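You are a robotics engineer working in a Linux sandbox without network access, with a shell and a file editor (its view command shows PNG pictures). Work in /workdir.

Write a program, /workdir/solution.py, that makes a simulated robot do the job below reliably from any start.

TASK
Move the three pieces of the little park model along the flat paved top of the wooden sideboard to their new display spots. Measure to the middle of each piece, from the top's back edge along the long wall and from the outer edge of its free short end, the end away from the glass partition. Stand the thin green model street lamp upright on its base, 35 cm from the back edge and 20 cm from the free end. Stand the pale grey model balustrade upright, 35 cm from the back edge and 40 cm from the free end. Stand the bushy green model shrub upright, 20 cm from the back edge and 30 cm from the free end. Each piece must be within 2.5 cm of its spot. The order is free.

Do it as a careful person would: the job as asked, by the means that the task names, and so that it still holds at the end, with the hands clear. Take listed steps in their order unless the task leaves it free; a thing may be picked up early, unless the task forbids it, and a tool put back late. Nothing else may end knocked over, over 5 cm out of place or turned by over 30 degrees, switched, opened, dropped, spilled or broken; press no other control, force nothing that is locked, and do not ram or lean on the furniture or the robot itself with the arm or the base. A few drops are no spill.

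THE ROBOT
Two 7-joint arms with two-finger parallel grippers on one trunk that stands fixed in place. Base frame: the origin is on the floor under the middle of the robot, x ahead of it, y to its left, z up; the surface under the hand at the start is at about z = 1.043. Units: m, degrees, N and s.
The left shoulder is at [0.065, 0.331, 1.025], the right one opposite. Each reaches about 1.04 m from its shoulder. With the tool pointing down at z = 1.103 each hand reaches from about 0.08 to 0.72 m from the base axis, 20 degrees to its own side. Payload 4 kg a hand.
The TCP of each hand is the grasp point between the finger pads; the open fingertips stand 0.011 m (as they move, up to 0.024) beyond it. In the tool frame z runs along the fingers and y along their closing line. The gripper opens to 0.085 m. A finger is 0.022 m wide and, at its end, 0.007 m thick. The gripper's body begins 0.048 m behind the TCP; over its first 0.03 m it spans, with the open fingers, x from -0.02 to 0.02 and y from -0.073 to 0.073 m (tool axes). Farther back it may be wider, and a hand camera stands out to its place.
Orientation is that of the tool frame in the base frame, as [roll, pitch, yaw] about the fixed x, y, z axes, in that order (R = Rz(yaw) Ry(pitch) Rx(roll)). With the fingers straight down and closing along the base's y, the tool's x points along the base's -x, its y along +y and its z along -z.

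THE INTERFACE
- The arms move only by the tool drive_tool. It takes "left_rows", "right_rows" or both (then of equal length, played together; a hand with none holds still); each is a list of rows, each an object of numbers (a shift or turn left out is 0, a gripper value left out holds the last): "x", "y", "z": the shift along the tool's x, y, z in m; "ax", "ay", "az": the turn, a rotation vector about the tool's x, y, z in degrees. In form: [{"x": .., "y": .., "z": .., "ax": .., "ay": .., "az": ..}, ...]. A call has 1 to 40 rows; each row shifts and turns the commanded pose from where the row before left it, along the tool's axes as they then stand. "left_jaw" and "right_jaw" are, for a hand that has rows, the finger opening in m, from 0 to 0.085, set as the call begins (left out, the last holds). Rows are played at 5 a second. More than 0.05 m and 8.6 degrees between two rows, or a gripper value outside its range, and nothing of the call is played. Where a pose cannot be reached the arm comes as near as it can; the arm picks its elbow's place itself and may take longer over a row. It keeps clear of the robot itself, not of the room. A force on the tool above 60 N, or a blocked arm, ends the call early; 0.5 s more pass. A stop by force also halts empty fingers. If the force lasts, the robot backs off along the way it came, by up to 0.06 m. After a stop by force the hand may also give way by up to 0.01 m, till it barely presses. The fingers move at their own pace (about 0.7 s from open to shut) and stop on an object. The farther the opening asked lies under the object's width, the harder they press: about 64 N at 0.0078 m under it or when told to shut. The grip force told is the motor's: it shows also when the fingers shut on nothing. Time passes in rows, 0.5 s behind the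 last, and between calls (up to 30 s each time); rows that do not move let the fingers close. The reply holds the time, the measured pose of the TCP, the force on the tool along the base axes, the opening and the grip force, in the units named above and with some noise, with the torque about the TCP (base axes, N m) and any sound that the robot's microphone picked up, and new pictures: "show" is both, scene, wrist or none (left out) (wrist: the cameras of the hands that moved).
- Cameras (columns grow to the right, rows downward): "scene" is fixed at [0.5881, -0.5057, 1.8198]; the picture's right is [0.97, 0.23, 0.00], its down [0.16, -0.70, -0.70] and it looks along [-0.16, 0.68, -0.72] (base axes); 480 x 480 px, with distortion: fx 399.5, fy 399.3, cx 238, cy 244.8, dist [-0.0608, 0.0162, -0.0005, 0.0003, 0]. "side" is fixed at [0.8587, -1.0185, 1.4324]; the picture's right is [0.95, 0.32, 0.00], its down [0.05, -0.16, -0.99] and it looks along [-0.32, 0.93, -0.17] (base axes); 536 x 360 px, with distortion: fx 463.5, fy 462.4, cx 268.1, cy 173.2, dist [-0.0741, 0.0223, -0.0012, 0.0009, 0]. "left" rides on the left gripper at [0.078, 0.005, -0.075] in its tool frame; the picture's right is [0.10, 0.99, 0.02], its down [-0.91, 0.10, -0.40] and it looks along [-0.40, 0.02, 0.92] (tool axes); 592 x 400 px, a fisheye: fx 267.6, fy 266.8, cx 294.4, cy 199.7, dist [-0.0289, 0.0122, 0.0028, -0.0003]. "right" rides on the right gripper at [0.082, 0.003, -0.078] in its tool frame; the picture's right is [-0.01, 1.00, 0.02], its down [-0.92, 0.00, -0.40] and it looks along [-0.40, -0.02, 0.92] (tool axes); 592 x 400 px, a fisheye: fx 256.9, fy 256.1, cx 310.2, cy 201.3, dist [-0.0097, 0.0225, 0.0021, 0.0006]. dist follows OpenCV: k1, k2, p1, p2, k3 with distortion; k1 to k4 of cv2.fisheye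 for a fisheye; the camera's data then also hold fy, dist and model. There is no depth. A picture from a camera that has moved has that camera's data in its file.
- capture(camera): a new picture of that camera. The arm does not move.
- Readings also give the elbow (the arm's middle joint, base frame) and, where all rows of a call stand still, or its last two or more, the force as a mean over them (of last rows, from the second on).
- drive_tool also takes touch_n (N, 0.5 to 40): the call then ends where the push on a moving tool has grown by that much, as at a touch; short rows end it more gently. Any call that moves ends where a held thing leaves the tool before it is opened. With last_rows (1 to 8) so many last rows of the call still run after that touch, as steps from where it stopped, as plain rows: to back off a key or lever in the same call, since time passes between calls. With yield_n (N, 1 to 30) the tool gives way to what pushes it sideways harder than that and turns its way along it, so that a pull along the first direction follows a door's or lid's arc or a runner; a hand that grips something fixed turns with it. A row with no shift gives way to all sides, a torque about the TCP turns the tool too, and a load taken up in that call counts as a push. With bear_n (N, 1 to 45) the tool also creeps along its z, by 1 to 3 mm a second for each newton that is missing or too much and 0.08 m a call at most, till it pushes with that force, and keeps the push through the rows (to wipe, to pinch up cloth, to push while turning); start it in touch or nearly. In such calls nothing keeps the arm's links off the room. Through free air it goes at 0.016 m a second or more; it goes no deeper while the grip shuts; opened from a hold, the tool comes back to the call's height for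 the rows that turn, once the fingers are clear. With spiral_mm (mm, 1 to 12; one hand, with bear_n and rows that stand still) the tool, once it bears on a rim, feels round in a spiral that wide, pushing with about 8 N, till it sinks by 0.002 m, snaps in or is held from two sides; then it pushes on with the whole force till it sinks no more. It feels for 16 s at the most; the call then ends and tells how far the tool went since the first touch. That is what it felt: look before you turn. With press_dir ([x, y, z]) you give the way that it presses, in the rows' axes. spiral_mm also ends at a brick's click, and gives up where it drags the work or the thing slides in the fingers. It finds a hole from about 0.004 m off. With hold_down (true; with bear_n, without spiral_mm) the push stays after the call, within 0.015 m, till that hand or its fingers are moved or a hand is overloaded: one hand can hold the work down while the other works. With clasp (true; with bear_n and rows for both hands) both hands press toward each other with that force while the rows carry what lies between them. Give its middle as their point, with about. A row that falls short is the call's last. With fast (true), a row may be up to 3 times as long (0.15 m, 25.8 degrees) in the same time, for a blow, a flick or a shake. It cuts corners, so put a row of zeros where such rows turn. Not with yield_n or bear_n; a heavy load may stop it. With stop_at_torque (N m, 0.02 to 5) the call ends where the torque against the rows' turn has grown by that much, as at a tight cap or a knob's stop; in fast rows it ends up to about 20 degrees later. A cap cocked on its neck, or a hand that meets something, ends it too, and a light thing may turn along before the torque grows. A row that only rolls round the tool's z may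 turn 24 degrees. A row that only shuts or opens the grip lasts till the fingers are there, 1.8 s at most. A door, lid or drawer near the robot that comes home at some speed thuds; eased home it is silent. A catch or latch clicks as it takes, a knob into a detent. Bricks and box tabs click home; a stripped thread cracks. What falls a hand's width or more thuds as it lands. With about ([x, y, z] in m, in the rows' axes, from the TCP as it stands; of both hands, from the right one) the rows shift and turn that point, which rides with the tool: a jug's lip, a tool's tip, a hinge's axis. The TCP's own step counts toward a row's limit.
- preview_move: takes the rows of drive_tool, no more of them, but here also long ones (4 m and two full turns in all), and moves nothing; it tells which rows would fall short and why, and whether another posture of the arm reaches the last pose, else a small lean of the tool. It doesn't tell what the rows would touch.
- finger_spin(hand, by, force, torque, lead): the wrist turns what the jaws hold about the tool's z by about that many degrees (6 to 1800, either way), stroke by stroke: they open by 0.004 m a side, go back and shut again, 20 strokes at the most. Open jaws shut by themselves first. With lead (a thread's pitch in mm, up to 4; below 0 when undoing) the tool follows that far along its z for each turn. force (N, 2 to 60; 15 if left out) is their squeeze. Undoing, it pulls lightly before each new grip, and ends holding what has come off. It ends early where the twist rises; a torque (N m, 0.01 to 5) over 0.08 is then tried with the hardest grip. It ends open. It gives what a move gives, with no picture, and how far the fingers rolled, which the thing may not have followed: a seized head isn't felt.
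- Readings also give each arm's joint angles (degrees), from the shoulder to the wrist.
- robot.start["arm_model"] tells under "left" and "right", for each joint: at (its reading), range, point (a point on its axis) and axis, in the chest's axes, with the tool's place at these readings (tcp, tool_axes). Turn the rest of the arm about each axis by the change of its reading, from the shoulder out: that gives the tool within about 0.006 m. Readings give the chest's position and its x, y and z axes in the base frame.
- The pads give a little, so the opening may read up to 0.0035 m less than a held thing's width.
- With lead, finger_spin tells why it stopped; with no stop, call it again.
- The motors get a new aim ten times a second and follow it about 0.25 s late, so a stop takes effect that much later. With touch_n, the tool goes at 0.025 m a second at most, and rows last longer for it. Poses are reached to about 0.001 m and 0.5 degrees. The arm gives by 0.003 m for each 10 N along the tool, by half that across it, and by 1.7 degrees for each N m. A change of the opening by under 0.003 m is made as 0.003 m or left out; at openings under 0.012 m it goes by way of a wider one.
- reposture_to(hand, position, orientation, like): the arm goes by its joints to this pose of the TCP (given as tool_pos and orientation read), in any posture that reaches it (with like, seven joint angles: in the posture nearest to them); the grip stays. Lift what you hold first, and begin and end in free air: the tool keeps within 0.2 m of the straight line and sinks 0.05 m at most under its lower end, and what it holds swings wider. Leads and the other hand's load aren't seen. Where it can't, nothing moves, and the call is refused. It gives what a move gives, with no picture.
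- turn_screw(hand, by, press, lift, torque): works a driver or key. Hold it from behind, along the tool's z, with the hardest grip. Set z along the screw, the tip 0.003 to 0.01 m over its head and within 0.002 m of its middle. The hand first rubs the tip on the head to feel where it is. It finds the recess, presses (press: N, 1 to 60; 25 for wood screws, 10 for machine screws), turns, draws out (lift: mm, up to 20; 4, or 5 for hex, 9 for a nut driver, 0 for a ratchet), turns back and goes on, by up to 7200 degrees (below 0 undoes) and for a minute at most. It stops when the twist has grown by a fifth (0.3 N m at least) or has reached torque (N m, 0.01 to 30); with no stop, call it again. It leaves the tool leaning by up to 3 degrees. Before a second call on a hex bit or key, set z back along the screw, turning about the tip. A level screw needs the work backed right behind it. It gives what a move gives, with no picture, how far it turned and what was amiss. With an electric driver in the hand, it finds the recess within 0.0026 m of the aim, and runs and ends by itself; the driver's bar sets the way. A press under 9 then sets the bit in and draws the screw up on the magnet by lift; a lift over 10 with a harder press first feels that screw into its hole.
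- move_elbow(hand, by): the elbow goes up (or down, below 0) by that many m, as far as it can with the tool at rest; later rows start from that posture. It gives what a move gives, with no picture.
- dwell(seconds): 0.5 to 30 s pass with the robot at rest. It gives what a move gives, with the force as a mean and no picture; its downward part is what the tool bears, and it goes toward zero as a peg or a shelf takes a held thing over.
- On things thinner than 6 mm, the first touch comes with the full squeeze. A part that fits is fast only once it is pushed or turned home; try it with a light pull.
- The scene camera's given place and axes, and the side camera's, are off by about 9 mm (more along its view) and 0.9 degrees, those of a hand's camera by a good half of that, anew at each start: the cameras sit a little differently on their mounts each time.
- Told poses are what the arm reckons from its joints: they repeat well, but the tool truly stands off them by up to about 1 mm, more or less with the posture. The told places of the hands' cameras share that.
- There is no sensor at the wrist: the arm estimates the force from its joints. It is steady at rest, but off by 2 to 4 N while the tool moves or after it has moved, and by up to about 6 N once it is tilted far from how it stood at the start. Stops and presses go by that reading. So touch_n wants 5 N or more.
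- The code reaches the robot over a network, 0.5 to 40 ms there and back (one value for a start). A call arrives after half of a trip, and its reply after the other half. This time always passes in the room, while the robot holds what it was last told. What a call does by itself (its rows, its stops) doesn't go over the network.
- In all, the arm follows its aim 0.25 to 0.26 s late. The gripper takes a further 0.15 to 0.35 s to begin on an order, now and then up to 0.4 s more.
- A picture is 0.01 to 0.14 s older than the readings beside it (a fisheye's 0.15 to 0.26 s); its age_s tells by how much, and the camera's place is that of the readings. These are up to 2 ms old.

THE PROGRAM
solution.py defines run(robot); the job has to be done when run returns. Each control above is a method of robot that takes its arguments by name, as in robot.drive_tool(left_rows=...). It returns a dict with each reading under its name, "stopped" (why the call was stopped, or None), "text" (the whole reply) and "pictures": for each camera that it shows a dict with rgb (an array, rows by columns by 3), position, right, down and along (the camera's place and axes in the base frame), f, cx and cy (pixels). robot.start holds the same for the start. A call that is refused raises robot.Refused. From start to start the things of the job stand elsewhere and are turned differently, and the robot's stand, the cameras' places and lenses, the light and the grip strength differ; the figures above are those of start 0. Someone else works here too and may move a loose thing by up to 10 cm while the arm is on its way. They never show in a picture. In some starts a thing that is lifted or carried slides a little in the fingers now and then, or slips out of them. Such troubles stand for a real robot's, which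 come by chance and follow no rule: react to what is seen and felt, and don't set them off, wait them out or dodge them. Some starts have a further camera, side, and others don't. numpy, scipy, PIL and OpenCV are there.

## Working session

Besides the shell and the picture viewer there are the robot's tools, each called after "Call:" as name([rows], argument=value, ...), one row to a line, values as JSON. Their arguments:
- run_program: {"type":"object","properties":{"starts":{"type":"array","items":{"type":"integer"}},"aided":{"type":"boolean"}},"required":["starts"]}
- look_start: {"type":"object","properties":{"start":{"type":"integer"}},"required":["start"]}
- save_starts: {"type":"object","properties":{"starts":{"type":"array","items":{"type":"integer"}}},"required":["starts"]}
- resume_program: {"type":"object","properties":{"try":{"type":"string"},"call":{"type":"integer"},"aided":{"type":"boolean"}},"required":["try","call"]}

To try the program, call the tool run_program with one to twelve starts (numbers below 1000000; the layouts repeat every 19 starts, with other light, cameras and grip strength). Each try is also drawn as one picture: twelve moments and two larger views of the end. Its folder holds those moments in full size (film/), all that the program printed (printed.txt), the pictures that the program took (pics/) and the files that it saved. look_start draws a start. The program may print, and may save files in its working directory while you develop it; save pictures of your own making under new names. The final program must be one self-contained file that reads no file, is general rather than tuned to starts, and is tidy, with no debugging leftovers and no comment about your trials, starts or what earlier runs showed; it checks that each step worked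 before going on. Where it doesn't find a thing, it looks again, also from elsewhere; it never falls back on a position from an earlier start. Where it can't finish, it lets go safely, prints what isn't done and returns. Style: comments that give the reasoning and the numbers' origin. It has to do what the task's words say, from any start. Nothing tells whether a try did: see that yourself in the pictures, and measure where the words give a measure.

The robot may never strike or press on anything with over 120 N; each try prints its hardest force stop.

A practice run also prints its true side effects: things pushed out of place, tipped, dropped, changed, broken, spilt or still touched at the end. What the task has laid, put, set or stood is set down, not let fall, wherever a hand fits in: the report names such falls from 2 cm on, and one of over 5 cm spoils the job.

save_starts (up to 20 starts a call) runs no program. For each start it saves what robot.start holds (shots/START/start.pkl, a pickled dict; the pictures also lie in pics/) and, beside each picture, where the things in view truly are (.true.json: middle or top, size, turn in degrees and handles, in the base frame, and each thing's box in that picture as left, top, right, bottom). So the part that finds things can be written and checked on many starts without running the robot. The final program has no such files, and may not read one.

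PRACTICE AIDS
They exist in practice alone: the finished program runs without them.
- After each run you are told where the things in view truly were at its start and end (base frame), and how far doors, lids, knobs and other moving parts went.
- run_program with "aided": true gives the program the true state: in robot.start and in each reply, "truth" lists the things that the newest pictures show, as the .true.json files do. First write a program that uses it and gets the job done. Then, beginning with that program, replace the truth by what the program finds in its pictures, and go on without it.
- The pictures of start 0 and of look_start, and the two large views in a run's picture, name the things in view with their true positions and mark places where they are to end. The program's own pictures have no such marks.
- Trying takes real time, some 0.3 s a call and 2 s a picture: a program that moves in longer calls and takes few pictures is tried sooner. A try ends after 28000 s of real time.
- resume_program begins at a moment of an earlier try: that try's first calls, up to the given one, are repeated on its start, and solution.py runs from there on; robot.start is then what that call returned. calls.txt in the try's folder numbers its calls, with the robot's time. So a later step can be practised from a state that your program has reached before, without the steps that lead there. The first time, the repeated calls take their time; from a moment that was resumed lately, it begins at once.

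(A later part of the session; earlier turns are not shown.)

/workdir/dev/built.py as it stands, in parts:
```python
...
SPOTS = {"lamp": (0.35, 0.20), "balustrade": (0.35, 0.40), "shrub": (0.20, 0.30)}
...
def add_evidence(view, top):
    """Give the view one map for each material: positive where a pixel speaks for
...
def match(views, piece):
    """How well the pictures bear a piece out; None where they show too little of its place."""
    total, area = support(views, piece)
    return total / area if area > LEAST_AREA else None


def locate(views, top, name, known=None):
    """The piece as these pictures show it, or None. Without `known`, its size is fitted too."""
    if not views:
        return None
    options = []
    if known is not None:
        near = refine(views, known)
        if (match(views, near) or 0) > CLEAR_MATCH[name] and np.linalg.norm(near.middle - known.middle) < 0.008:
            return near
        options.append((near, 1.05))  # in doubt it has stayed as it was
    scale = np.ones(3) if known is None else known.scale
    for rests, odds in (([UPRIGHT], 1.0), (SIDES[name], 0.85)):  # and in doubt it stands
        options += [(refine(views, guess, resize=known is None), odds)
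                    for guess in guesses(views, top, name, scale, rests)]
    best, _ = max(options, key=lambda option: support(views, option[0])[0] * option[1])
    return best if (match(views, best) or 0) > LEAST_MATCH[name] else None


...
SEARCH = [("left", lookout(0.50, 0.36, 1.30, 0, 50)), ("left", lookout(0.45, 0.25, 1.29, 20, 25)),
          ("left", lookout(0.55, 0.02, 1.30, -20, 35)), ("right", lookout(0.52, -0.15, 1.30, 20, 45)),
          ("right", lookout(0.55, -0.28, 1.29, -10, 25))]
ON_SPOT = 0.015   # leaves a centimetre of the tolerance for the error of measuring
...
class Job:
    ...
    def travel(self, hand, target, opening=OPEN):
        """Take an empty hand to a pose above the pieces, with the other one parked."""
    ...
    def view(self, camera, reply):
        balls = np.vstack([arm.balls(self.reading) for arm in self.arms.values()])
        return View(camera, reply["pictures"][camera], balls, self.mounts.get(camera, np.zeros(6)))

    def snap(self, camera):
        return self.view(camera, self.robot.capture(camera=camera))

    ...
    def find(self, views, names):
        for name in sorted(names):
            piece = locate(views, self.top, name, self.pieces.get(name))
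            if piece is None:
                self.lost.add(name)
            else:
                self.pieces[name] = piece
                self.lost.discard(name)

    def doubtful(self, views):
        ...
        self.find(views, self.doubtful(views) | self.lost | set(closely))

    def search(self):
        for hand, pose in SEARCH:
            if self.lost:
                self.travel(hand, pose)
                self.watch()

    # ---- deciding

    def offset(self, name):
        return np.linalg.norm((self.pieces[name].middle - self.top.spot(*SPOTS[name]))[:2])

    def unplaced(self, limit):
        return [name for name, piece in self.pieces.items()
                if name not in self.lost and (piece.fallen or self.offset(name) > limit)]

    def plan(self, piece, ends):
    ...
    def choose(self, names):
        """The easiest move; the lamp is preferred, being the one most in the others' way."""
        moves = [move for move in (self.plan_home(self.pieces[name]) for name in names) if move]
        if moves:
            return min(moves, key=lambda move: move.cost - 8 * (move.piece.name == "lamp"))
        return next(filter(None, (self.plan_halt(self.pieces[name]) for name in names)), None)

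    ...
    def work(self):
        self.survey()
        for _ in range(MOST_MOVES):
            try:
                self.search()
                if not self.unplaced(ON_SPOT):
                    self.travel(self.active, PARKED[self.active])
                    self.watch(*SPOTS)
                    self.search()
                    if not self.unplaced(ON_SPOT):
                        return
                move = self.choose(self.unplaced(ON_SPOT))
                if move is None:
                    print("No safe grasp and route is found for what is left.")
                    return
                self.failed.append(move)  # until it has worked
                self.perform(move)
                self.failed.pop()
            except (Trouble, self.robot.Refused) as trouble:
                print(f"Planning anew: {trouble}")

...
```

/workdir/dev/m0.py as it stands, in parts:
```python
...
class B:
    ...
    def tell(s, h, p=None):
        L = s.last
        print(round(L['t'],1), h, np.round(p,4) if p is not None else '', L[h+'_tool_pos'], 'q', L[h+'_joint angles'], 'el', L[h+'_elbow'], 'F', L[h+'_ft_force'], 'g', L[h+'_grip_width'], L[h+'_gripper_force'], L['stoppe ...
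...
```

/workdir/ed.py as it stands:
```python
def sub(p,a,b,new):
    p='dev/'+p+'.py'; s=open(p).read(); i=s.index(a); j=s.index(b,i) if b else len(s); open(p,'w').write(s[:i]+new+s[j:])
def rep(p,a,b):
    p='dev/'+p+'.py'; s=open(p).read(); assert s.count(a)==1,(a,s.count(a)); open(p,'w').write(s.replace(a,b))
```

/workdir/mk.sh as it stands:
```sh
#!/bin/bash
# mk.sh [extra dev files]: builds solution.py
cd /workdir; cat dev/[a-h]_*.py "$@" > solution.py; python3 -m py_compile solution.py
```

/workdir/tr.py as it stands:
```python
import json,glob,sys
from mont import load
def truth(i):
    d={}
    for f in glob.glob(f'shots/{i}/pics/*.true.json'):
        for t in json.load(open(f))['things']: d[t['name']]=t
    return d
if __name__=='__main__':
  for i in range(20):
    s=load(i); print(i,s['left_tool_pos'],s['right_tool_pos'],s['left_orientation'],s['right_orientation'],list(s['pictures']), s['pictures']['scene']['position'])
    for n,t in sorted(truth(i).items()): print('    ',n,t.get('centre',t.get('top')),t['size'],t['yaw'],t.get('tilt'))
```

```bash
cd /workdir && cat dev/a_geom.py dev/b_vision.py dev/c_top.py
```

```text
"""Move the lamp, balustrade and shrub of the park model to their display spots.

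1. Both hand cameras survey the sideboard. Matching its paving between the
   pictures corrects the cameras' mounts and gives the top's height; the outline
   of the paving gives the edges from which the spots are measured.
2. Each piece is located by fitting a simple solid model to its colours.
3. A search over grasps and routes picks the move that keeps best clear of the
   walls and the other pieces. The piece is seen again just before the grasp,
   carried low, set down by touch and measured once more where it stands.

Lengths are in metres, angles in degrees, places in the robot's base frame.
"""
import itertools
from collections import namedtuple

import cv2
import numpy as np
from scipy.optimize import least_squares, minimize
from scipy.spatial.distance import cdist
from scipy.spatial.transform import Rotation

# The task's spots: distance from the back edge, distance from the free end.
SPOTS = {"lamp": (0.35, 0.20), "balustrade": (0.35, 0.40), "shrub": (0.20, 0.30)}
TOLERANCE = 0.025

HANDS = ("left", "right")
UP = np.array([0.0, 0.0, 1.0])


class Trouble(Exception):
    """A step did not work; the message says what was seen or felt."""


# ---------------------------------------------------------------- geometry

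def turn(axis, degrees):
    """Rotation matrix about a unit axis."""
    return cv2.Rodrigues(np.asarray(axis, float) * np.radians(degrees))[0]


def unit(vector):
    return vector / np.linalg.norm(vector, axis=-1, keepdims=True)


def bearing(vector):
    return np.degrees(np.arctan2(vector[1], vector[0]))


def wrap(degrees):
    return (degrees + 180) % 360 - 180


class Pose(namedtuple("Pose", "p R")):
    """A frame: its origin p, and its axes as the columns of R."""

    def carry(self, points):
        """Points of this frame, expressed in the parent frame."""
        return np.asarray(points) @ self.R.T + self.p

    def local(self, points):
        """Points of the parent frame, expressed in this frame."""
        return (np.asarray(points) - self.p) @ self.R

    def times(self, other):
        return Pose(self.carry(other.p), self.R @ other.R)

    def inverse(self):
        return Pose(-self.p @ self.R, self.R.T)

    def shifted(self, by):
        return Pose(self.p + by, self.R)

    def backed(self, distance):
        """The tool drawn back along its fingers."""
        return self.shifted(-distance * self.R[:, 2])

    def turn_to(self, other):
        """Rotation vector, in degrees and own axes, that leads to the other pose."""
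        return np.degrees(Rotation.from_matrix(self.R.T @ other.R).as_rotvec())

    def steps_to(self, other, step, angle):
        """Evenly spaced poses on the straight way to the other, which is the last."""
        spin = self.turn_to(other)
        count = max(np.linalg.norm(other.p - self.p) / step, np.linalg.norm(spin) / angle, 1)
        shares = np.linspace(0, 1, int(np.ceil(count)) + 1)[1:]
        return [Pose(self.p + s * (other.p - self.p), self.R @ turn(spin, s)) for s in shares]


def attitude(heading, tilt):
    """Tool axes with the jaws closing level and the fingers swung from straight
    down toward the heading by the tilt. The camera is then on the upper side."""
    return turn(UP, heading) @ turn([0, 1, 0], -tilt) @ np.diag([1.0, -1.0, -1.0])


def chain(start, end, radius, count):
    """Balls (x, y, z, radius) in a row, to stand for a rod."""
    return np.column_stack([np.linspace(start, end, count), np.full(count, radius)])


def placed(pose, balls):
    return np.column_stack([pose.carry(balls[:, :3]), balls[:, 3]])


# ---------------------------------------------------------------- the robot's shape

OPEN = 0.085


def fingertip(opening):
    """How far the fingertips stand beyond the TCP: they swing on an arc from
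    0.011 when open to 0.024 when shut."""
    return 0.024 - 0.013 * (opening / OPEN) ** 2


def hand_balls(opening):
    """The hand as balls in the tool frame: the fingers from the gripper's data,
    the parts behind them as measured in the fixed cameras' pictures."""
    half, tip = opening / 2, fingertip(opening)
    balls = []
    for side in (-1, 1):
        balls += [(x, side * (half + 0.004), tip - back, 0.006)
                  for x in (-0.006, 0.006) for back in (0.005, 0.015)]
        balls += [(0, side * (half + 0.008), tip - 0.028, 0.012),
                  (0, side * (half + 0.014), tip - 0.047, 0.016),
                  (0, side * (half / 2 + 0.031), -0.062, 0.021),  # outer finger link
                  (0, side * (half / 2 + 0.010), -0.062, 0.017),  # inner finger link
                  (0, side * 0.047, -0.090, 0.022),               # knuckle
                  (-0.042, side * 0.012, -0.107, 0.026),          # box opposite the camera
                  (0.072, side * 0.022, -0.135, 0.036)]           # housing behind the camera
    balls += [(0, 0, -0.090, 0.038), (0.088, 0, -0.087, 0.029)]   # palm, camera
    return np.vstack([balls, chain([0, 0, -0.125], [0, 0, -0.31], 0.048, 6)])


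OPEN_HAND = hand_balls(OPEN)


def link_balls(shoulder, elbow, wrist):
    return np.vstack([chain(shoulder, elbow, 0.055, 9), chain(elbow, wrist, 0.055, 8)])


def tool_pose(reading, hand):
    axes = Rotation.from_euler("xyz", reading[hand + "_orientation"], degrees=True).as_matrix()
    return Pose(np.array(reading[hand + "_tool_pos"], float), axes)


class Arm:
    """An arm's link lengths, from the arm model that the robot reports."""

    def __init__(self, start, hand):
        model = start["arm_model"][hand]
        chest = Pose(np.array(start["chest position"]), np.array(start["chest axes"]).T)
        shoulder, elbow, wrist = chest.carry([model["point"][k] for k in (1, 3, 5)])
        self.hand, self.shoulder = hand, shoulder
        self.upper = np.linalg.norm(elbow - shoulder)
        self.fore = np.linalg.norm(wrist - elbow)
        self.tool = np.linalg.norm(chest.carry(model["tcp"]) - wrist)

    def balls(self, reading):
        """Arm and hand as they stand at a reading."""
        pose = tool_pose(reading, self.hand)
        links = link_balls(self.shoulder, reading[self.hand + "_elbow"], pose.backed(self.tool).p)
        return np.vstack([placed(pose, hand_balls(reading[self.hand + "_grip_width"])), links])


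# ---------------------------------------------------------------- pictures

class View:
    """One picture with its lens, its camera's place and the robot's parts in it."""

    def __init__(self, camera, picture, robot_balls, mount=np.zeros(6)):
        self.camera, self.picture, self.robot_balls = camera, picture, robot_balls
        self.rgb = np.ascontiguousarray(picture["rgb"])
        axes = np.column_stack([picture[k] for k in ("right", "down", "along")])
        self.told = Pose(np.array(picture["position"], float), Rotation.from_matrix(axes).as_matrix())
        self.focal = np.array([picture["f"], picture.get("fy", picture["f"])])
        self.centre = np.array([picture["cx"], picture["cy"]])
        self.dist = np.array(picture.get("dist", np.zeros(5)), float)
        self.fisheye = picture.get("model") == "fisheye"
        self.remount(mount)

    def pose_with(self, mount):
        """The camera's frame after a correction: a shift and a rotation vector."""
        return self.told.times(Pose(mount[:3], turn(mount[3:], 1)))

    def remount(self, mount):
        """Apply a correction, and mark the pixels that show the room, not the robot."""
        self.pose = self.pose_with(mount)
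        rows, cols = self.rgb.shape[:2]
        coarse = np.stack(np.meshgrid(np.arange(1.5, cols, 4), np.arange(1.5, rows, 4)), -1)
        rays = self.rays(coarse)
        centres = self.pose.local(self.robot_balls[:, :3])
        ranges = np.linalg.norm(centres, axis=1)
        radii = self.robot_balls[:, 3] * 1.15 + 0.002  # the balls fit the parts only roughly
        apart = ranges > radii + 0.04                  # leaves out the camera's own housing
        cones = np.sqrt(1 - (radii[apart] / ranges[apart]) ** 2)
        free = (rays @ unit(centres[apart]).T < cones).all(-1)
        if self.fisheye:  # its picture is black outside a circle as wide as the frame
            free &= np.linalg.norm(coarse - self.centre, axis=-1) < cols / 2 - 12
        self.free = cv2.resize(free.astype(np.float32), (cols, rows)) > 0.75
        self.sight = cv2.resize((rays @ self.pose.R.T).astype(np.float32), (cols, rows))

    def rays(self, pixels):
        """Unit lines of sight through the pixels, in the camera's axes."""
        flat = ((pixels - self.centre) / self.focal).reshape(-1, 1, 2)
        undistort = cv2.fisheye.undistortPoints if self.fisheye else cv2.undistortPoints
        ideal = undistort(flat, np.eye(3), self.dist).reshape(pixels.shape)
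        return unit(np.concatenate([ideal, np.ones_like(ideal[..., :1])], -1))

    def project(self, points):
        x, y, z = np.moveaxis(self.pose.local(points), -1, 0)
        k = self.dist
        if self.fisheye:
            off_axis = np.hypot(x, y) + 1e-9
            angle = np.minimum(np.arctan2(off_axis, z), 1.6)
            a2 = angle ** 2
            gain = angle * (1 + a2 * (k[0] + a2 * (k[1] + a2 * (k[2] + a2 * k[3])))) / off_axis
            u, v = x * gain, y * gain
        else:
            x, y = x / np.maximum(z, 0.01), y / np.maximum(z, 0.01)
            r2 = np.minimum(x * x + y * y, 2)  # the polynomial only holds within the frame
            gain = 1 + r2 * (k[0] + r2 * (k[1] + r2 * k[4]))
            u = x * gain + 2 * k[2] * x * y + k[3] * (r2 + 2 * x * x)
            v = y * gain + 2 * k[3] * x * y + k[2] * (r2 + 2 * y * y)
        return np.stack([u, v], -1) * self.focal + self.centre

    def sample(self, points, *layers):
        """Values of picture-sized layers at a 2-D grid of points; 0 outside the frame."""
        pixels = self.project(points).astype(np.float32)
        return [cv2.remap(layer.astype(np.float32), pixels, None, cv2.INTER_LINEAR) for layer in layers]


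def on_level(origin, sight, height):
    """Where lines of sight meet a level plane (far away for those that rise)."""
    return origin + sight * (height - origin[2]) / np.minimum(sight[..., 2:], -1e-3)


def level_grid(xs, ys, height):
    return np.stack(np.broadcast_arrays(xs[:, None], ys[None, :], height), -1)


# ---------------------------------------------------------------- calibration

ROUGH_HEIGHT = 1.043  # from the robot's description; only the first guess of the fit
CELL = 0.002          # plan-view resolution: several cells to a paving stone
PLAN_X = np.arange(0.15, 1.15, CELL)  # all that the arms can reach, and a margin
PLAN_Y = np.arange(-0.65, 0.95, CELL)


def paving_matches(views, height, reach):
    """Patches of the level plane that two pictures share, as rays in each camera.
    They are sought within `reach` cells of where the cameras' places put them."""
    grid = level_grid(PLAN_X, PLAN_Y, height)
    half = 14  # a patch spans a dozen stones: enough to tell it from its neighbours
    wide = half + reach
    plans = []
    for view in views:
        grey, free = view.sample(grid, np.log(view.rgb.mean(-1) + 8), view.free)
        detail = cv2.GaussianBlur(grey, (0, 0), 1) - cv2.GaussianBlur(grey, (0, 0), 8)
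        whole = cv2.erode((free > 0.99).astype(np.uint8), np.ones((2 * half + 5,) * 2, np.uint8))
        plans.append((view, detail, whole))
    matches = []
    for (one, detail1, whole1), (two, detail2, whole2) in itertools.combinations(plans, 2):
        pairs = []
        for i, j in itertools.product(range(wide, len(PLAN_X) - wide, 25), range(wide, len(PLAN_Y) - wide, 25)):
            if not (whole1[i, j] and whole2[i, j]):
                continue
            fit = cv2.matchTemplate(detail2[i - wide:i + wide + 1, j - wide:j + wide + 1],
                                    detail1[i - half:i + half + 1, j - half:j + half + 1], cv2.TM_CCOEFF_NORMED)
            a, b = np.unravel_index(fit.argmax(), fit.shape)
            if fit[a, b] < 0.75 or min(a, b) == 0 or max(a, b) == 2 * reach:
                continue
            before, after = fit[[a - 1, a], [b, b - 1]], fit[[a + 1, a], [b, b + 1]]
            between = (after - before) / (2 * (2 * fit[a, b] - before - after) + 1e-6)  # parabola's peak
            shift = (np.array([a, b]) - reach + between) * CELL
            pairs.append((grid[i, j], grid[i, j] + np.append(shift, 0)))
        if len(pairs) >= 5:
            here, there = np.swapaxes(pairs, 0, 1)
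            matches.append((one, one.rays(one.project(here)), two, two.rays(two.project(there))))
    return matches


def calibrate(views):
    """Fit the cameras' mount errors and the top's height so that all pictures agree
    on the paving. Returns the mounts, the height and the points that agree."""
    cameras = sorted({view.camera for view in views})
    # The stated mount errors keep what the pictures leave open near zero.
    spread = np.concatenate([np.repeat((0.005, 0.5) if c in HANDS else (0.009, 0.9), 3) for c in cameras] + [[0.02]])

    def unpack(scaled):
        values = scaled * spread
        return dict(zip(cameras, values[:-1].reshape(-1, 6))), ROUGH_HEIGHT + values[-1]

    def landings(scaled, matches):
        mounts, height = unpack(scaled)
        poses = {view: view.pose_with(mounts[view.camera]) for view in views}
        return [np.vstack([on_level(poses[m[k]].p, m[k + 1] @ poses[m[k]].R.T, height) for m in matches])
                for k in (0, 2)]

    def misfit(scaled, matches, noise):
        here, there = landings(scaled, matches)
        return np.concatenate([(here - there)[:, :2].ravel() / noise, scaled])

    scaled, height = np.zeros(len(spread)), ROUGH_HEIGHT
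    # The raw errors add up to some 4 cm, more far off; the second round takes in those parts too.
    for reach, noise in ((25, 0.004), (16, 0.003), (4, 0.0015)):
        matches = paving_matches(views, height, reach)
        if not matches:
            raise Trouble("no paving is seen in two pictures")
        scaled = least_squares(misfit, scaled, args=(matches, noise), loss="soft_l1").x
        mounts, height = unpack(scaled)
        for view in views:
            view.remount(mounts[view.camera])
    here, there = landings(scaled, matches)
    agree = np.linalg.norm(here - there, axis=1) < 0.004  # the arms' own errors leave 1 to 2 mm
    if agree.sum() < 100 or agree.mean() < 0.5:
        raise Trouble("the pictures do not agree on the paving")
    return mounts, height, here[agree]


# ---------------------------------------------------------------- colours and the top

def ramp(value, zero, one):
    return np.clip((value - zero) / (one - zero), 0, 1)


def relative_colours(view, paved_points):
    """Log ratios red/green and blue/green, and log brightness, all counted from the
    paving's own: that takes out each camera's colour cast and exposure."""
    logs = np.log(cv2.GaussianBlur(view.rgb.astype(np.float32), (0, 0), 0.7) + 8)
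    samples, free = view.sample(paved_points[None], logs, view.free)
    if (free > 0.9).sum() < 20:
        return None
    red, green, blue = np.moveaxis(logs - np.median(samples[free > 0.9], axis=0), -1, 0)
    return red - green, blue - green, green


class Top:
    """The sideboard's top. Its frame lies at the paving's corner between the back
    edge and the free end, x toward the wall (the paving has x < 0), y toward the
    partition."""

    # Measured in plan views of the sideboard, outward from the paving's outline.
    BACK_RIM, END_RIM = 0.005, 0.011  # the wooden rim, whose outer edges the task means
    WALL, PARTITION = 0.010, 0.022
    UPSTAND, UPSTAND_HEIGHT, UPSTAND_LENGTH = 0.002, 0.100, 0.41  # green glass at the far end

    def __init__(self, frame, depth, length):
        self.frame, self.depth, self.length, self.height = frame, depth, length, frame.p[2]

    def grid(self, cell, inset=0.0):
        return self.frame.carry(level_grid(np.arange(inset - self.depth, -inset, cell),
                                           np.arange(inset, self.length - inset, cell), 0.0))

    def spot(self, from_back, from_end):
        return self.frame.carry([self.BACK_RIM - from_back, from_end - self.END_RIM, 0])

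    def measure(self, point):
        x, y, _ = self.frame.local(point)
        return self.BACK_RIM - x, y + self.END_RIM

    def inset(self, points):
        """How far inside the paving's outline the points lie."""
        x, y, _ = np.moveaxis(self.frame.local(points), -1, 0)
        return np.minimum(np.minimum(-x, x + self.depth), np.minimum(y, self.length - y))

    def is_backdrop(self, origin, sight):
        """Which lines of sight end on the paving or on the green upstand."""
        start, along = self.frame.local(origin), sight @ self.frame.R
        x, _, z = np.moveaxis(start + along * (self.length - start[1]) / np.maximum(along[..., 1:2], 1e-3), -1, 0)
        upstand = (-self.UPSTAND_LENGTH + 0.02 < x) & (x < -0.01) & (-0.01 < z) & (z < self.UPSTAND_HEIGHT - 0.01)
        return upstand | (self.inset(on_level(origin, sight, self.height)) > 0.004)

    def wall_gap(self, balls):
        """Each ball's distance from the wall, the partition and the upstand."""
        x, y, z = np.moveaxis(self.frame.local(balls[..., :3]), -1, 0)
        outside = np.array([-self.UPSTAND_LENGTH - x, self.length + self.UPSTAND - y, z - self.UPSTAND_HEIGHT])
        upstand = np.linalg.norm(np.maximum(outside, 0), axis=0)
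        return np.minimum(np.minimum(self.WALL - x, self.length + self.PARTITION - y), upstand) - balls[..., 3]


def find_top(views, height, paved_points):
    """Fit a rectangle to the part of the plane that has the paving's colour."""
    grid = level_grid(PLAN_X, PLAN_Y, height)
    votes, weights = np.zeros(grid.shape[:2]), np.full(grid.shape[:2], 1e-6)
    for view in views:
        colours = relative_colours(view, paved_points)
        if colours is None:
            continue
        red, blue, light = colours
        paving = ramp(abs(red), 0.14, 0.08) * ramp(abs(blue), 0.20, 0.12) * ramp(light, -1.1, -0.8)
        paved, free = view.sample(grid, paving, view.free)
        weight = free / np.linalg.norm(grid - view.pose.p, axis=-1) ** 3  # pixels to a cell
        votes += weight * paved
        weights += weight
    mask = cv2.morphologyEx((votes > weights / 2).astype(np.uint8), cv2.MORPH_OPEN, np.ones((11, 11), np.uint8))
    contours = cv2.findContours(mask, cv2.RETR_EXTERNAL, cv2.CHAIN_APPROX_NONE)[0]
    if not contours:
        raise Trouble("the paved top is not found")
    cols, rows = max(contours, key=cv2.contourArea)[:, 0].T
    # Where the pictures end, the outline is no edge of the top.
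    seen = cv2.erode((weights > 0.1).astype(np.uint8), np.ones((9, 9), np.uint8))[rows, cols] > 0
    outline = grid[rows, cols][seen]
    if len(outline) < 100:
        raise Trouble("the top's edges are not in view")

    def offsets(fit):
        x, y, _ = (outline @ turn(UP, fit[0])).T
        return np.abs([x - fit[1], y - fit[2], x - fit[3], y - fit[4]])

    angle = (cv2.minAreaRect(outline[:, :2].astype(np.float32))[2] + 45) % 90 - 45  # the robot faces the wall
    bounds = np.percentile((outline @ turn(UP, angle))[:, :2], [5, 95], axis=0)
    fit = least_squares(lambda f: offsets(f).min(0), np.append(angle, bounds), loss="cauchy", f_scale=0.002).x
    angle, front, end, back, far = fit
    if ((offsets(fit) < 0.004).sum(1) * CELL).min() < 0.15:
        raise Trouble("an edge of the top is not clearly seen")
    axes = turn(UP, angle)
    return Top(Pose(axes @ [back, end, height], axes), back - front, far - end)
```

```bash
cd /workdir && cat t35.py lib.py dev/z_debug.py short.sh; ls runs; ps aux | grep python | head
```

```text
from lib import *
import sys
from multiprocessing import Pool
cv2.setNumThreads(1)
class R: pass
def world(k):
    rng=np.random.default_rng(k); i=k%19; top,W=trueworld(i); r=R(); r.start=load(i); J=Job(r); J.top=top; J.pieces=W; J.lost=set(); J.active='left'
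    name=list(SPOTS)[k//19%3]; p0=W[name]
    for _ in range(1000):
        p=p0.at(Pose(p0.pose.p+turn(UP,rng.uniform(0,360))[:,0]*rng.uniform(.03,.1),turn(UP,rng.uniform(-25,25))@p0.pose.R)); b=piece_balls(p)
        if (top.inset(b[:,:3])-b[:,3]).min()>0 and gap(b,np.vstack([piece_balls(o) for n,o in W.items() if n!=name]))>0.005: break
    W[name]=p
    return J,name
def one(k):
    J,name=world(k); W=J.pieces; top=J.top; worst=0
    for _ in range(7):
        u=J.unplaced(.015)
        if not u: return k,worst,None
        m=J.choose(u)
        if m is None: break
        worst=max(worst,m.cost); W[m.piece.name]=m.piece.at(m.stations[-1])
    return k,worst,f"{k} L{k%19} moved {name} left "+' '.join(f"{n}{W[n].middle[:2].round(2)} back{top.measure(W[n].middle)[0]:.3f} far{top.length+.011-top.measure(W[n].middle)[1]:.3f} yaw{bearing(W[n].pose.R[:,0]):.0f}" for n in u)
if __name__=='__main__':
  with Pool(2) as P: Rr=P.map(one,eval(sys.argv[1]),1)
  for r in Rr:
    if r[2]: print(r[2])
  print(len(Rr),np.percentile([r[1] for r in Rr],[50,90,100]))
import glob,os
_src=''.join(open(f).read() for f in sorted(glob.glob('/workdir/dev/[a-h]_*.py')))
open('/workdir/dev/built.py','w').write(_src)
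exec(compile(_src,'/workdir/dev/built.py','exec'))
import pickle,time
from mont import load
from tr import truth
def survey(i):
    s=load(i); arms=[Arm(s,h) for h in HANDS]
    L=pickle.load(open(f'runs/005_start{i}/views.pkl','rb'))
    return [View(e['cam'],e['pic'],np.vstack([a.balls(e['state']) for a in arms])) for e in L[:9]]
IDS=[0,1,2,3,4,5,6,7,8,9,11,13]
def topframe(T):
    t=T['sideboard top']; return Pose(np.array(t['top']),turn(UP,t['yaw']+90))
def calviews(i):
    m,h,pts=pickle.load(open('cal.pkl','rb'))[i]; V=survey(i)
    s=load(i); balls=np.vstack([Arm(s,k).balls(s) for k in HANDS])
    V+=[View(c,s['pictures'][c],balls) for c in ('left','right')]
    for v in V: v.remount(m[v.camera])
    return V,h,pts
NM={'lamp':'model street lamp','balustrade':'model balustrade','shrub':'model shrub'}
def trueframe(t,h): return Pose(np.array(t['centre'][:2]+[h]),turn(UP,t['yaw']))
def gettop(i):
    f,d,l=pickle.load(open('tops.pkl','rb'))[i]; return Top(Pose(*f),d,l)
def overlay(v,p,size=230):
    c=Closeup(v,p.middle); st=np.arange(-90,90)*c.PIXEL
    P=c.pose.carry(np.swapaxes(level_grid(st,st,c.focal*c.PIXEL),0,1))
    im=(255*(v.sample(P,v.rgb)[0][:,:,::-1]/255)**.75).astype('u1'); im[c.free<.5]//=2; im=cv2.resize(im,(size,size))
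    for m,cs in PARTS[p.name]:
        l=c.pose.local(p.points(cs)); px=(l[:,:2]/l[:,2:]*c.focal+90.5)*size/180-.5
        cv2.polylines(im,[cv2.convexHull((px*16).astype('i4'))],True,(255,0,255),1,cv2.LINE_AA,4)
    return im,c
def trueworld(i):
    T=truth(i); F=topframe(T); top=Top(Pose(F.carry([.245,-.269,0]),F.R),.52,.938)
    return top,{n:Piece(n,trueframe(T[NM[n]],top.height),np.array(T[NM[n]]['size'])/SIZES[n]) for n in SPOTS}
def descr(m):
    if m is None: return 'NONE'
    a,b=[s.times(m.grasp) for s in (m.stations[0],m.stations[-1])]
    return f"{m.hand[0]} z{m.hold.point[2]} c{m.cost:.1f} t{np.degrees(np.arccos(-m.grasp.R[2,2])):.0f} {"dn" if m.grasp.R[2,0]<0 else ""} rel{wrap(bearing(m.grasp.R[:,1])+90):.0f} h{wrap(bearing(a.R[:,1])+90):.0f}>{wrap(bearing(b.R[:,1])+90):.0f} n{len(m.stations)}"
def runlog(folder):
    D=pickle.load(open(f'runs/{folder}/log.pkl','rb')); f,d,l=D['top']; top=Top(Pose(*f),d,l)
    def views(n,k=3):
        V=[View(c,p,b,D['mounts'].get(c,np.zeros(6))) for c,p,b,_ in D['log'][n-k:n]]
        return [v for v in V if add_evidence(v,top)],D['log'][n-1][3]
    return D,top,views
def toolfrom(v,hand):
    n=len(hand_balls(OPEN)); b=v.robot_balls[(n+17)*(hand=='right'):][:n,:3]
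    z=unit(b[-6]-b[-1]); p=b[-6]+.125*z; x=b[-7]-p; x=unit(x-(x@z)*z)
    return Pose(p,np.column_stack([x,np.cross(z,x),z]))
Piece.lean=property(lambda s:np.degrees(np.arccos(np.clip(s.pose.R[2,2],-1,1))))
RESTS={n:[UPRIGHT]+s for n,s in SIDES.items()}


# ---- development logging
import pickle as _pk, time as _tm
Piece.lean=property(lambda s:np.degrees(np.arccos(np.clip(s.pose.R[2,2],-1,1))))
_LOG=[]; _T={}; _F=open('dbg.txt','w')
_NM={'lamp':'model street lamp','balustrade':'model balustrade','shrub':'model shrub'}
def _p(*a): print(*a,file=_F,flush=True)
def _err(p):
    t=_T.get(_NM[p.name])
    if not t: return f"{p.middle.round(3)} l{p.lean:.0f}"
    return f"e{np.round((p.middle-t['centre'])*1e3).astype(int).tolist()} y{wrap(bearing(p.pose.R[:,0])-t['yaw']):.0f} l{p.lean:.0f}/{t['tilt']}"
def _wrap(name,after=None,before=None):
    f=getattr(Job,name)
    def g(self,*a,**k):
        if before: before(self,*a,**k)
        try: r=f(self,*a,**k)
        except Trouble as e:
            if name=='perform': _p('  TROUBLE',e)
            raise
        if after: after(self,r,*a,**k)
        return r
    setattr(Job,name,g)
def _snap(self,camera):
    r=self.robot.capture(camera=camera)
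    for t in r.get('truth') or []: _T[t['name']]=t
    balls=np.vstack([arm.balls(self.reading) for arm in self.arms.values()])
    _LOG.append((camera,r['pictures'][camera],balls,dict(_T)))
    return View(camera,r['pictures'][camera],balls,self.mounts.get(camera,np.zeros(6)))
Job.snap=_snap
def _found(s,r,views,names): names and _p(f"  [{len(_LOG)}] t{s.reading['t']:.0f}",' | '.join(f"{n[:4]} LOST" if n in s.lost else f"{n[:4]} {_err(s.pieces[n])} q{match(views,s.pieces[n]) or 0:.2f}" for n in names))
_wrap('find',_found)
def _perf(s,m):
    a,b=[x.times(m.grasp) for x in (m.stations[0],m.stations[-1])]
    _p(f"MOVE {m.piece.name} {m.hand} z{m.hold.point[2]} c{m.cost:.1f} t{np.degrees(np.arccos(-m.grasp.R[2,2])):.0f} {"dn" if m.grasp.R[2,0]<0 else ""} rel{wrap(bearing(m.grasp.R[:,1])+90):.0f} h{wrap(bearing(a.R[:,1])+90):.0f}>{wrap(bearing(b.R[:,1])+90):.0f} n{len(m.stations)}")
_wrap('perform',None,_perf)
def _g(s,h): return f"w{s.reading[h+'_grip_width']} f{s.reading[h+'_gripper_force']}"
_wrap('grip',lambda s,r,m:_p('  grip',_g(s,m.hand),'q',np.round(s.reading[m.hand+'_joint angles']).astype(int).tolist()))
_wrap('inspect',lambda s,r,m:_p(f"  [{len(_LOG)}] hand {'UNSEEN' if r is m else ''}",_err(s.in_hand(r)),f"low{(s.in_hand(r).lowest-s.top.height)*1e3:.0f}",_g(s,m.hand)))
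_wrap('lower',lambda s,r,m:_p(f"  lowered {(s.in_hand(m).lowest-s.top.height)*1e3:.1f}",bool(s.reading['stopped']),s.reading[m.hand+'_ft_force']))
_wrap('drive',lambda s,r,h,*a,**k:r and k.get('touch_n')!=6 and _p('  STOP',r,_g(s,h),[l for l in s.reading['text'].split('\n') if 'sound' in l or 'heard' in l]))
_wrap('unfold',lambda s,r,h:s.top and _p('  UNFOLD',h))
def _rep(s,r):
    _pk.dump(dict(log=_LOG,mounts=s.mounts,top=s.top and (tuple(s.top.frame),s.top.depth,s.top.length),scales={n:p.scale for n,p in s.pieces.items()}),open('log.pkl','wb'))
    if _T:
        t=_T['sideboard top']; F=Pose(np.array(t['top']),turn(UP,t['yaw']+90))
        _p('FINAL',[(n[:4],round(float(np.linalg.norm(F.local(_T[_NM[n]]['centre'])[:2]-(.25-a,b-.28))*1e3)),_T[_NM[n]]['tilt']) for n,(a,b) in SPOTS.items()])
_wrap('report',_rep)
#!/bin/bash
cat runs/$1/dbg.txt | sed -e 's/the commanded pose is now the measured one//; s/, /,/g; s/stopped in row//; s/(left hand)//' | cut -c1-150
002_start0
002_start14
002_start9
003_start1
004_start10
005_start0
005_start1
005_start11
005_start13
005_start2
005_start3
005_start4
005_start5
005_start6
005_start7
005_start8
005_start9
006_start9
007_start29
008_start1
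008_start18
009_start1
010_start23
010_start24
010_start25
010_start28
010_start31
010_start33
010_start34
010_start48
011_start20
011_start21
011_start22
011_start26
011_start27
011_start30
012_start32
012_start35
012_start36
012_start38
013_start32
013_start35
013_start36
013_start56
agent     4351  0.0  0.0   4320  2672 ?        S    16:56   0:00 grep python
```

```bash
cd /workdir && python3 - <<'E'
s=open('t35.py').read()
s=s[:s.index("if __name__")]+'''if __name__=='__main__':
  Rr=[]
  with Pool(2) as P:
    for r in P.imap_unordered(one,eval(sys.argv[1]),1):
      Rr.append(r)
      print(r[2] or f"ok {r[0]} {r[1]:.1f}",flush=True)
  print(len(Rr),np.percentile([r[1] for r in Rr],[50,90,100]))
'''
open('t35.py','w').write(s)
E
(OMP_NUM_THREADS=1 OPENBLAS_NUM_THREADS=1 nohup python3 t35.py "range(228)" > t35.out 2>&1 &) ; sleep 420; wc -l t35.out; grep -v ^ok t35.out
```

```text
123 t35.out
```

```bash
cd /workdir && sleep 360; wc -l t35.out; grep -v ^ok t35.out; sort -k3 -n -r t35.out | head -8
```

```text
229 t35.out
228 [ 6.38084719 15.90056696 28.42696068]
ok 34 28.4
ok 94 22.3
ok 75 22.3
ok 37 22.3
ok 208 22.3
ok 189 22.3
ok 18 22.3
ok 151 22.3
```

```bash
cd /workdir && python3 - <<'E'
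from ed import *
rep('d_pieces','''def locate(views, top, name, known=None):''','''def vagueness(views, piece):
    """How far off a fit may be for want of a near view: beyond half a metre, what is
    left of a camera's error of aim (up to 1.7 degrees) begins to tell."""
    ranges = [np.linalg.norm(view.pose.p - piece.middle) for view in views if match([view], piece) is not None]
    return 0.03 * (min(ranges, default=1.0) - 0.5)


def locate(views, top, name, known=None):''')
rep('f_job','''            piece = locate(views, self.top, name, self.pieces.get(name))
            if piece is None:
                self.lost.add(name)
            else:
                self.pieces[name] = piece
                self.lost.discard(name)
''','''            known = self.pieces.get(name)
            piece = locate(views, self.top, name, known)
            if piece is None:
                self.lost.add(name)
                continue
            self.lost.discard(name)
            if known is None or np.linalg.norm(piece.middle - known.middle) > vagueness(views, piece):
                self.pieces[name] = piece
''')
rep('f_job','''    # ---- deciding
''','''    def review(self):
        """Measure all pieces afresh, in pictures from several lookouts together."""
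        views = []
        for hand, pose in SEARCH:
            self.travel(hand, pose)
            views.append(self.snap(hand))
        self.find([view for view in views if add_evidence(view, self.top)], SPOTS)

    # ---- deciding
''')
rep('f_job','''                move = self.choose(self.unplaced(ON_SPOT))
                if move is None:
                    print("No safe grasp and route is found for what is left.")
                    return
''','''                move = self.choose(self.unplaced(ON_SPOT))
                if move is None:  # a piece may merely have been seen wrongly
                    self.review()
                    move = self.choose(self.unplaced(ON_SPOT))
                if move is None:
                    print("No safe grasp and route is found for anything that is left.")
                    return
''')
E
./mk.sh dev/z_debug.py && echo ok
```

```text
ok
```

Call:
run_program(starts=[56,100,101,102,103,104])

```text
start 56: the program ran to its end; ended at 189 s after 165 calls; force stops 0; side effects: none; picture: runs/014_start56/film.png
truly, at the start (base frame, m): model street lamp middle [0.595, 0.438, 1.118], turned -53.0 degrees; sideboard top top [0.668, -0.086, 1.046], turned -93.0 degrees; model balustrade middle [0.619, 0.203, 1.09], turned -69.0 degrees; model shrub middle [0.791, 0.548, 1.079], turned 155.0 degrees
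truly, at the end (base frame, m): model street lamp middle [0.565, -0.158, 1.118], turned -73.0 degrees; sideboard top top [0.668, -0.086, 1.046], turned -93.0 degrees; model balustrade middle [0.579, 0.04, 1.09], turned -105.0 degrees; model shrub middle [0.721, -0.069, 1.079], turned -1.0 degrees
Done: the lamp stands 35.0 cm from the back edge and 20.1 cm from the free end.
Done: the balustrade stands 34.9 cm from the back edge and 39.9 cm from the free end.
Done: the shrub stands 20.0 cm from the back edge and 29.9 cm from the free end.

start 100: the program ran to its end; ended at 193 s after 179 calls; force stops 0; side effects: none; picture: runs/014_start100/film.png
truly, at the start (base frame, m): model street lamp middle [0.501, 0.407, 1.11], turned -63.0 degrees; sideboard top top [0.594, -0.057, 1.036], turned -90.0 degrees; model balustrade middle [0.518, 0.539, 1.083], turned -67.0 degrees; model shrub middle [0.77, 0.302, 1.071], turned -59.0 degrees; rolling pin middle [0.455, 0.712, 1.095], turned 0.0 degrees
truly, at the end (base frame, m): model street lamp middle [0.494, -0.134, 1.11], turned -75.0 degrees; sideboard top top [0.594, -0.057, 1.036], turned -90.0 degrees; model balustrade middle [0.496, 0.064, 1.083], turned 178.0 degrees; model shrub middle [0.646, -0.039, 1.071], turned -149.0 degrees
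Planning anew: the shrub is not where it was
Done: the lamp stands 34.9 cm from the back edge and 20.2 cm from the free end.
Done: the balustrade stands 34.8 cm from the back edge and 39.9 cm from the free end.
Done: the shrub stands 19.9 cm from the back edge and 30.0 cm from the free end.

start 101: the program ran to its end; ended at 187 s after 166 calls; force stops 0; side effects: none; picture: runs/014_start101/film.png
truly, at the start (base frame, m): model street lamp middle [0.614, 0.587, 1.114], turned -57.0 degrees; sideboard top top [0.692, -0.029, 1.034], turned -89.0 degrees; model balustrade middle [0.749, 0.365, 1.078], turned -36.0 degrees; model shrub middle [0.766, 0.59, 1.069], turned -78.0 degrees
truly, at the end (base frame, m): model street lamp middle [0.593, -0.109, 1.114], turned 178.0 degrees; sideboard top top [0.692, -0.029, 1.034], turned -89.0 degrees; model balustrade middle [0.591, 0.091, 1.078], turned -106.0 degrees; model shrub middle [0.743, -0.01, 1.069], turned -165.0 degrees
Done: the lamp stands 34.9 cm from the back edge and 20.0 cm from the free end.
Done: the balustrade stands 35.0 cm from the back edge and 40.1 cm from the free end.
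Done: the shrub stands 20.0 cm from the back edge and 29.9 cm from the free end.

start 102: the program ran to its end; ended at 186 s after 167 calls; force stops 0; side effects: none; picture: runs/014_start102/film.png
truly, at the start (base frame, m): model street lamp middle [0.616, 0.498, 1.119], turned -68.0 degrees; sideboard top top [0.694, -0.031, 1.044], turned -91.0 degrees; model balustrade middle [0.712, 0.395, 1.089], turned -68.0 degrees; model shrub middle [0.574, 0.353, 1.082], turned 153.0 degrees
truly, at the end (base frame, m): model street lamp middle [0.591, -0.106, 1.119], turned 163.0 degrees; sideboard top top [0.694, -0.031, 1.044], turned -91.0 degrees; model balustrade middle [0.596, 0.094, 1.089], turned -103.0 degrees; model shrub middle [0.742, -0.012, 1.082], turned 151.0 degrees
Done: the lamp stands 35.0 cm from the back edge and 20.1 cm from the free end.
Done: the balustrade stands 35.1 cm from the back edge and 40.0 cm from the free end.
Done: the shrub stands 20.1 cm from the back edge and 29.9 cm from the free end.

start 103: the program ran to its end; ended at 202 s after 175 calls; force stops 0; side effects: none; picture: runs/014_start103/film.png
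truly, at the start (base frame, m): model street lamp middle [0.641, 0.473, 1.112], turned -49.0 degrees; sideboard top top [0.707, -0.035, 1.036], turned -87.0 degrees; model balustrade middle [0.522, 0.528, 1.08], turned -33.0 degrees; model shrub middle [0.747, 0.448, 1.071], turned 153.0 degrees
truly, at the end (base frame, m): model street lamp middle [0.611, -0.115, 1.112], turned -71.0 degrees; sideboard top top [0.707, -0.035, 1.036], turned -87.0 degrees; model balustrade middle [0.601, 0.082, 1.08], turned -105.0 degrees; model shrub middle [0.754, -0.012, 1.071], turned 77.0 degrees
Planning anew: the shrub is not where it was
Done: the lamp stands 34.9 cm from the back edge and 20.2 cm from the free end.
Done: the balustrade stands 35.0 cm from the back edge and 40.1 cm from the free end.
Done: the shrub stands 20.0 cm from the back edge and 29.9 cm from the free end.

start 104: the program ran to its end; ended at 182 s after 161 calls; force stops 0; side effects: none; picture: runs/014_start104/film.png
truly, at the start (base frame, m): model street lamp middle [0.53, 0.165, 1.12], turned -56.0 degrees; sideboard top top [0.706, -0.122, 1.044], turned -96.0 degrees; model balustrade middle [0.659, 0.336, 1.088], turned -75.0 degrees; model shrub middle [0.958, 0.449, 1.078], turned -146.0 degrees
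truly, at the end (base frame, m): model street lamp middle [0.599, -0.188, 1.12], turned -69.0 degrees; sideboard top top [0.706, -0.122, 1.044], turned -96.0 degrees; model balustrade middle [0.618, 0.011, 1.088], turned -120.0 degrees; model shrub middle [0.757, -0.106, 1.078], turned -179.0 degrees
Done: the lamp stands 34.9 cm from the back edge and 20.2 cm from the free end.
Done: the balustrade stands 35.1 cm from the back edge and 40.1 cm from the free end.
Done: the shrub stands 20.0 cm from the back edge and 30.1 cm from the free end.
```

```bash
cd /workdir && ls runs/014_start100; cat runs/014_start100/printed.txt; ./short.sh 014_start100; ./short.sh 014_start103; grep -rl "truly" runs/014_start100 | head
```

```text
calls.txt
dbg.txt
film
film.png
log.pkl
pics
printed.txt
solution.py
Planning anew: the shrub is not where it was
Done: the lamp stands 34.9 cm from the back edge and 20.2 cm from the free end.
Done: the balustrade stands 34.8 cm from the back edge and 39.9 cm from the free end.
Done: the shrub stands 19.9 cm from the back edge and 30.0 cm from the free end.
  [8] t35 lamp [0.5   0.406 1.111] l0 q0.65 | balu [0.517 0.538 1.084] l0 q0.83 | shru [0.769 0.3   1.072] l0 q0.71
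MOVE lamp left z0.137 c2.0 t25  rel30 h-33>-45 n2
  [11] t58 lamp [0.5   0.406 1.111] l0 q0.66
  [14] t59 lamp [0.5   0.406 1.111] l0 q0.65
  [17] t63 lamp [0.5   0.406 1.111] l0 q0.46
  grip w0.024 f17.2 q [-11,6,15,82,-23,80,60]
  [20] hand  [0.5   0.4   1.131] l0 low20 w0.024 f17.6
  [23] hand  [0.5   0.255 1.129] l0 low18 w0.024 f17.1
  [26] hand  [0.498 0.106 1.13 ] l0 low19 w0.024 f17.4
  [29] hand  [ 0.495 -0.043  1.13 ] l0 low19 w0.024 f17.1
  [32] hand  [ 0.495 -0.14   1.129] l0 low18 w0.024 f17.6
  lowered -0.4 True [0.1,0.6,-2.3]
  [35] t92 lamp [ 0.494 -0.135  1.111] l0 q0.73
MOVE shrub left z0.057 c2.5 t35  rel80 h21>-40 n2
  [38] t99 shru [0.768 0.3   1.072] l0 q0.68
  [41] t101 shru [0.741 0.345 1.072] l0 q0.62
  [44] t107 shru [0.742 0.345 1.072] l0 q0.68
  TROUBLE the shrub is not where it was
MOVE shrub left z0.057 c3.1 t35  rel110 h52>-40 n2
  [47] t111 shru [0.742 0.346 1.072] l0 q0.70
  [50] t114 shru [0.742 0.344 1.072] l0 q0.66
  [53] t118 shru [0.742 0.345 1.072] l0 q0.63
  grip w0.0569 f34.9 q [21,41,20,50,18,73,-62]
  [56] hand  [0.744 0.346 1.087] l0 low16 w0.0569 f34.2
  [59] hand  [0.709 0.201 1.089] l0 low17 w0.0569 f34.6
  [62] hand  [0.671 0.055 1.089] l0 low18 w0.0569 f34.9
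  [65] hand  [ 0.647 -0.04   1.087] l0 low16 w0.0569 f34.4
  lowered -1.0 True [1.4,-1.5,0.3]
  [68] t146 shru [ 0.645 -0.038  1.072] l0 q0.73
MOVE balustrade left z0.064 c15.0 t40  rel150 h84>-30 n2
  [71] t151 balu [0.518 0.538 1.084] l0 q0.93
  [74] t154 balu [0.518 0.538 1.084] l0 q0.93
  [77] t158 balu [0.518 0.538 1.084] l0 q0.86
  grip w0.0264 f35.7 q [5,16,17,90,37,66,-86]
  [80] hand  [0.518 0.538 1.101] l0 low17 w0.0264 f35.3
  [83] hand  [0.506 0.387 1.103] l1 low18 w0.0264 f35.6
  [86] hand  [0.494 0.249 1.099] l0 low15 w0.0264 f35.4
  [89] hand  [0.491 0.123 1.101] l0 low17 w0.0264 f35.4
  [92] hand  [0.494 0.061 1.101] l0 low16 w0.0264 f35.3
  lowered -2.3 True [1.7,0.1,-1.5]
  [95] t190 balu [0.496 0.063 1.084] l0 q0.92
  [98] t192 shru [ 0.645 -0.038  1.072] l0 q0.72 | lamp [ 0.494 -0.135  1.111] l0 q0.62 | balu [0.496 0.061 1.084] l0 q0.83
  [8] t35 lamp [0.64  0.473 1.114] l0 q0.71 | balu [0.519 0.529 1.083] l0 q0.73 | shru [0.747 0.448 1.073] l0 q0.76
MOVE lamp left z0.137 c1.8 t35  rel-150 h-20>-45 n2
  [11] t57 balu [0.52  0.527 1.083] l0 q0.51 | lamp [0.639 0.473 1.114] l0 q0.60
  [14] t60 balu [0.52  0.528 1.083] l0 q0.50 | lamp [0.639 0.473 1.114] l0 q0.60
  [17] t66 lamp [0.639 0.473 1.114] l0 q0.40
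  grip w0.0244 f42.5 q [-32,20,-9,67,-22,68,49]
  [20] hand  [0.64  0.472 1.132] l0 low18 w0.0244 f42.3
  [23] hand  [0.632 0.322 1.133] l0 low19 w0.0244 f42.5
  [26] hand  [0.625 0.174 1.133] l0 low18 w0.0244 f42.2
  [29] hand  [0.616 0.025 1.132] l0 low18 w0.0244 f42.5
  [32] hand  [ 0.608 -0.124  1.133] l0 low19 w0.0244 f42.4
  lowered 1.2 True [-0.6,-0.1,2.4]
  [35] t98 lamp [ 0.609 -0.116  1.114] l0 q0.71
MOVE balustrade left z0.064 c0.8 t20  rel80 h48>-25 n2
  [38] t104 balu [0.52  0.527 1.083] l0 q0.75
  [41] t106 balu [0.52  0.527 1.083] l0 q0.77
  [44] t110 balu [0.521 0.526 1.083] l0 q0.68
  grip w0.0268 f33.8 q [-8,9,18,90,6,63,-25]
  [47] hand  [0.522 0.526 1.102] l0 low19 w0.0268 f33.2
  [50] hand  [0.552 0.369 1.101] l0 low18 w0.0268 f34.1
  [53] hand  [0.573 0.219 1.098] l0 low15 w0.0268 f34.3
  [56] hand  [0.597 0.076 1.1  ] l0 low17 w0.0268 f33.8
  lowered -1.4 True [1.1,0.4,-0.2]
  [59] t138 balu [0.599 0.081 1.083] l0 q0.94
MOVE shrub left z0.057 c2.8 t35  rel180 h-28>-30 n2
  [62] t142 shru [0.746 0.448 1.073] l0 q0.71
  [65] t144 shru [0.762 0.503 1.073] l0 q0.64
  [68] t151 shru [0.769 0.522 1.073] l0 q0.74
  TROUBLE the shrub is not where it was
MOVE shrub left z0.057 c3.7 t35  rel-100 h56>-25 n2
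  [71] t159 shru [0.769 0.521 1.073] l0 q0.70
  [74] t161 shru [0.77  0.521 1.073] l0 q0.67
  [77] t166 shru [0.769 0.521 1.073] l0 q0.70
  grip w0.0625 f42.1 q [2,45,19,41,12,71,-49]
  [80] hand  [0.769 0.521 1.087] l0 low14 w0.062 f38.0
  [83] hand  [0.765 0.376 1.091] l0 low18 w0.062 f37.8
  [86] hand  [0.761 0.232 1.088] l0 low15 w0.062 f37.6
  [89] hand  [0.758 0.086 1.088] l0 low14 w0.062 f37.6
  [92] hand  [ 0.753 -0.011  1.087] l0 low14 w0.062 f37.4
  lowered -3.0 True [2.4,-0.7,2.8]
  [95] t198 shru [ 0.754 -0.013  1.073] l0 q0.70
  [98] t201 lamp [ 0.61  -0.118  1.114] l0 q0.59 | shru [ 0.754 -0.013  1.073] l0 q0.68 | balu [0.599 0.081 1.083] l0 q0.83
```

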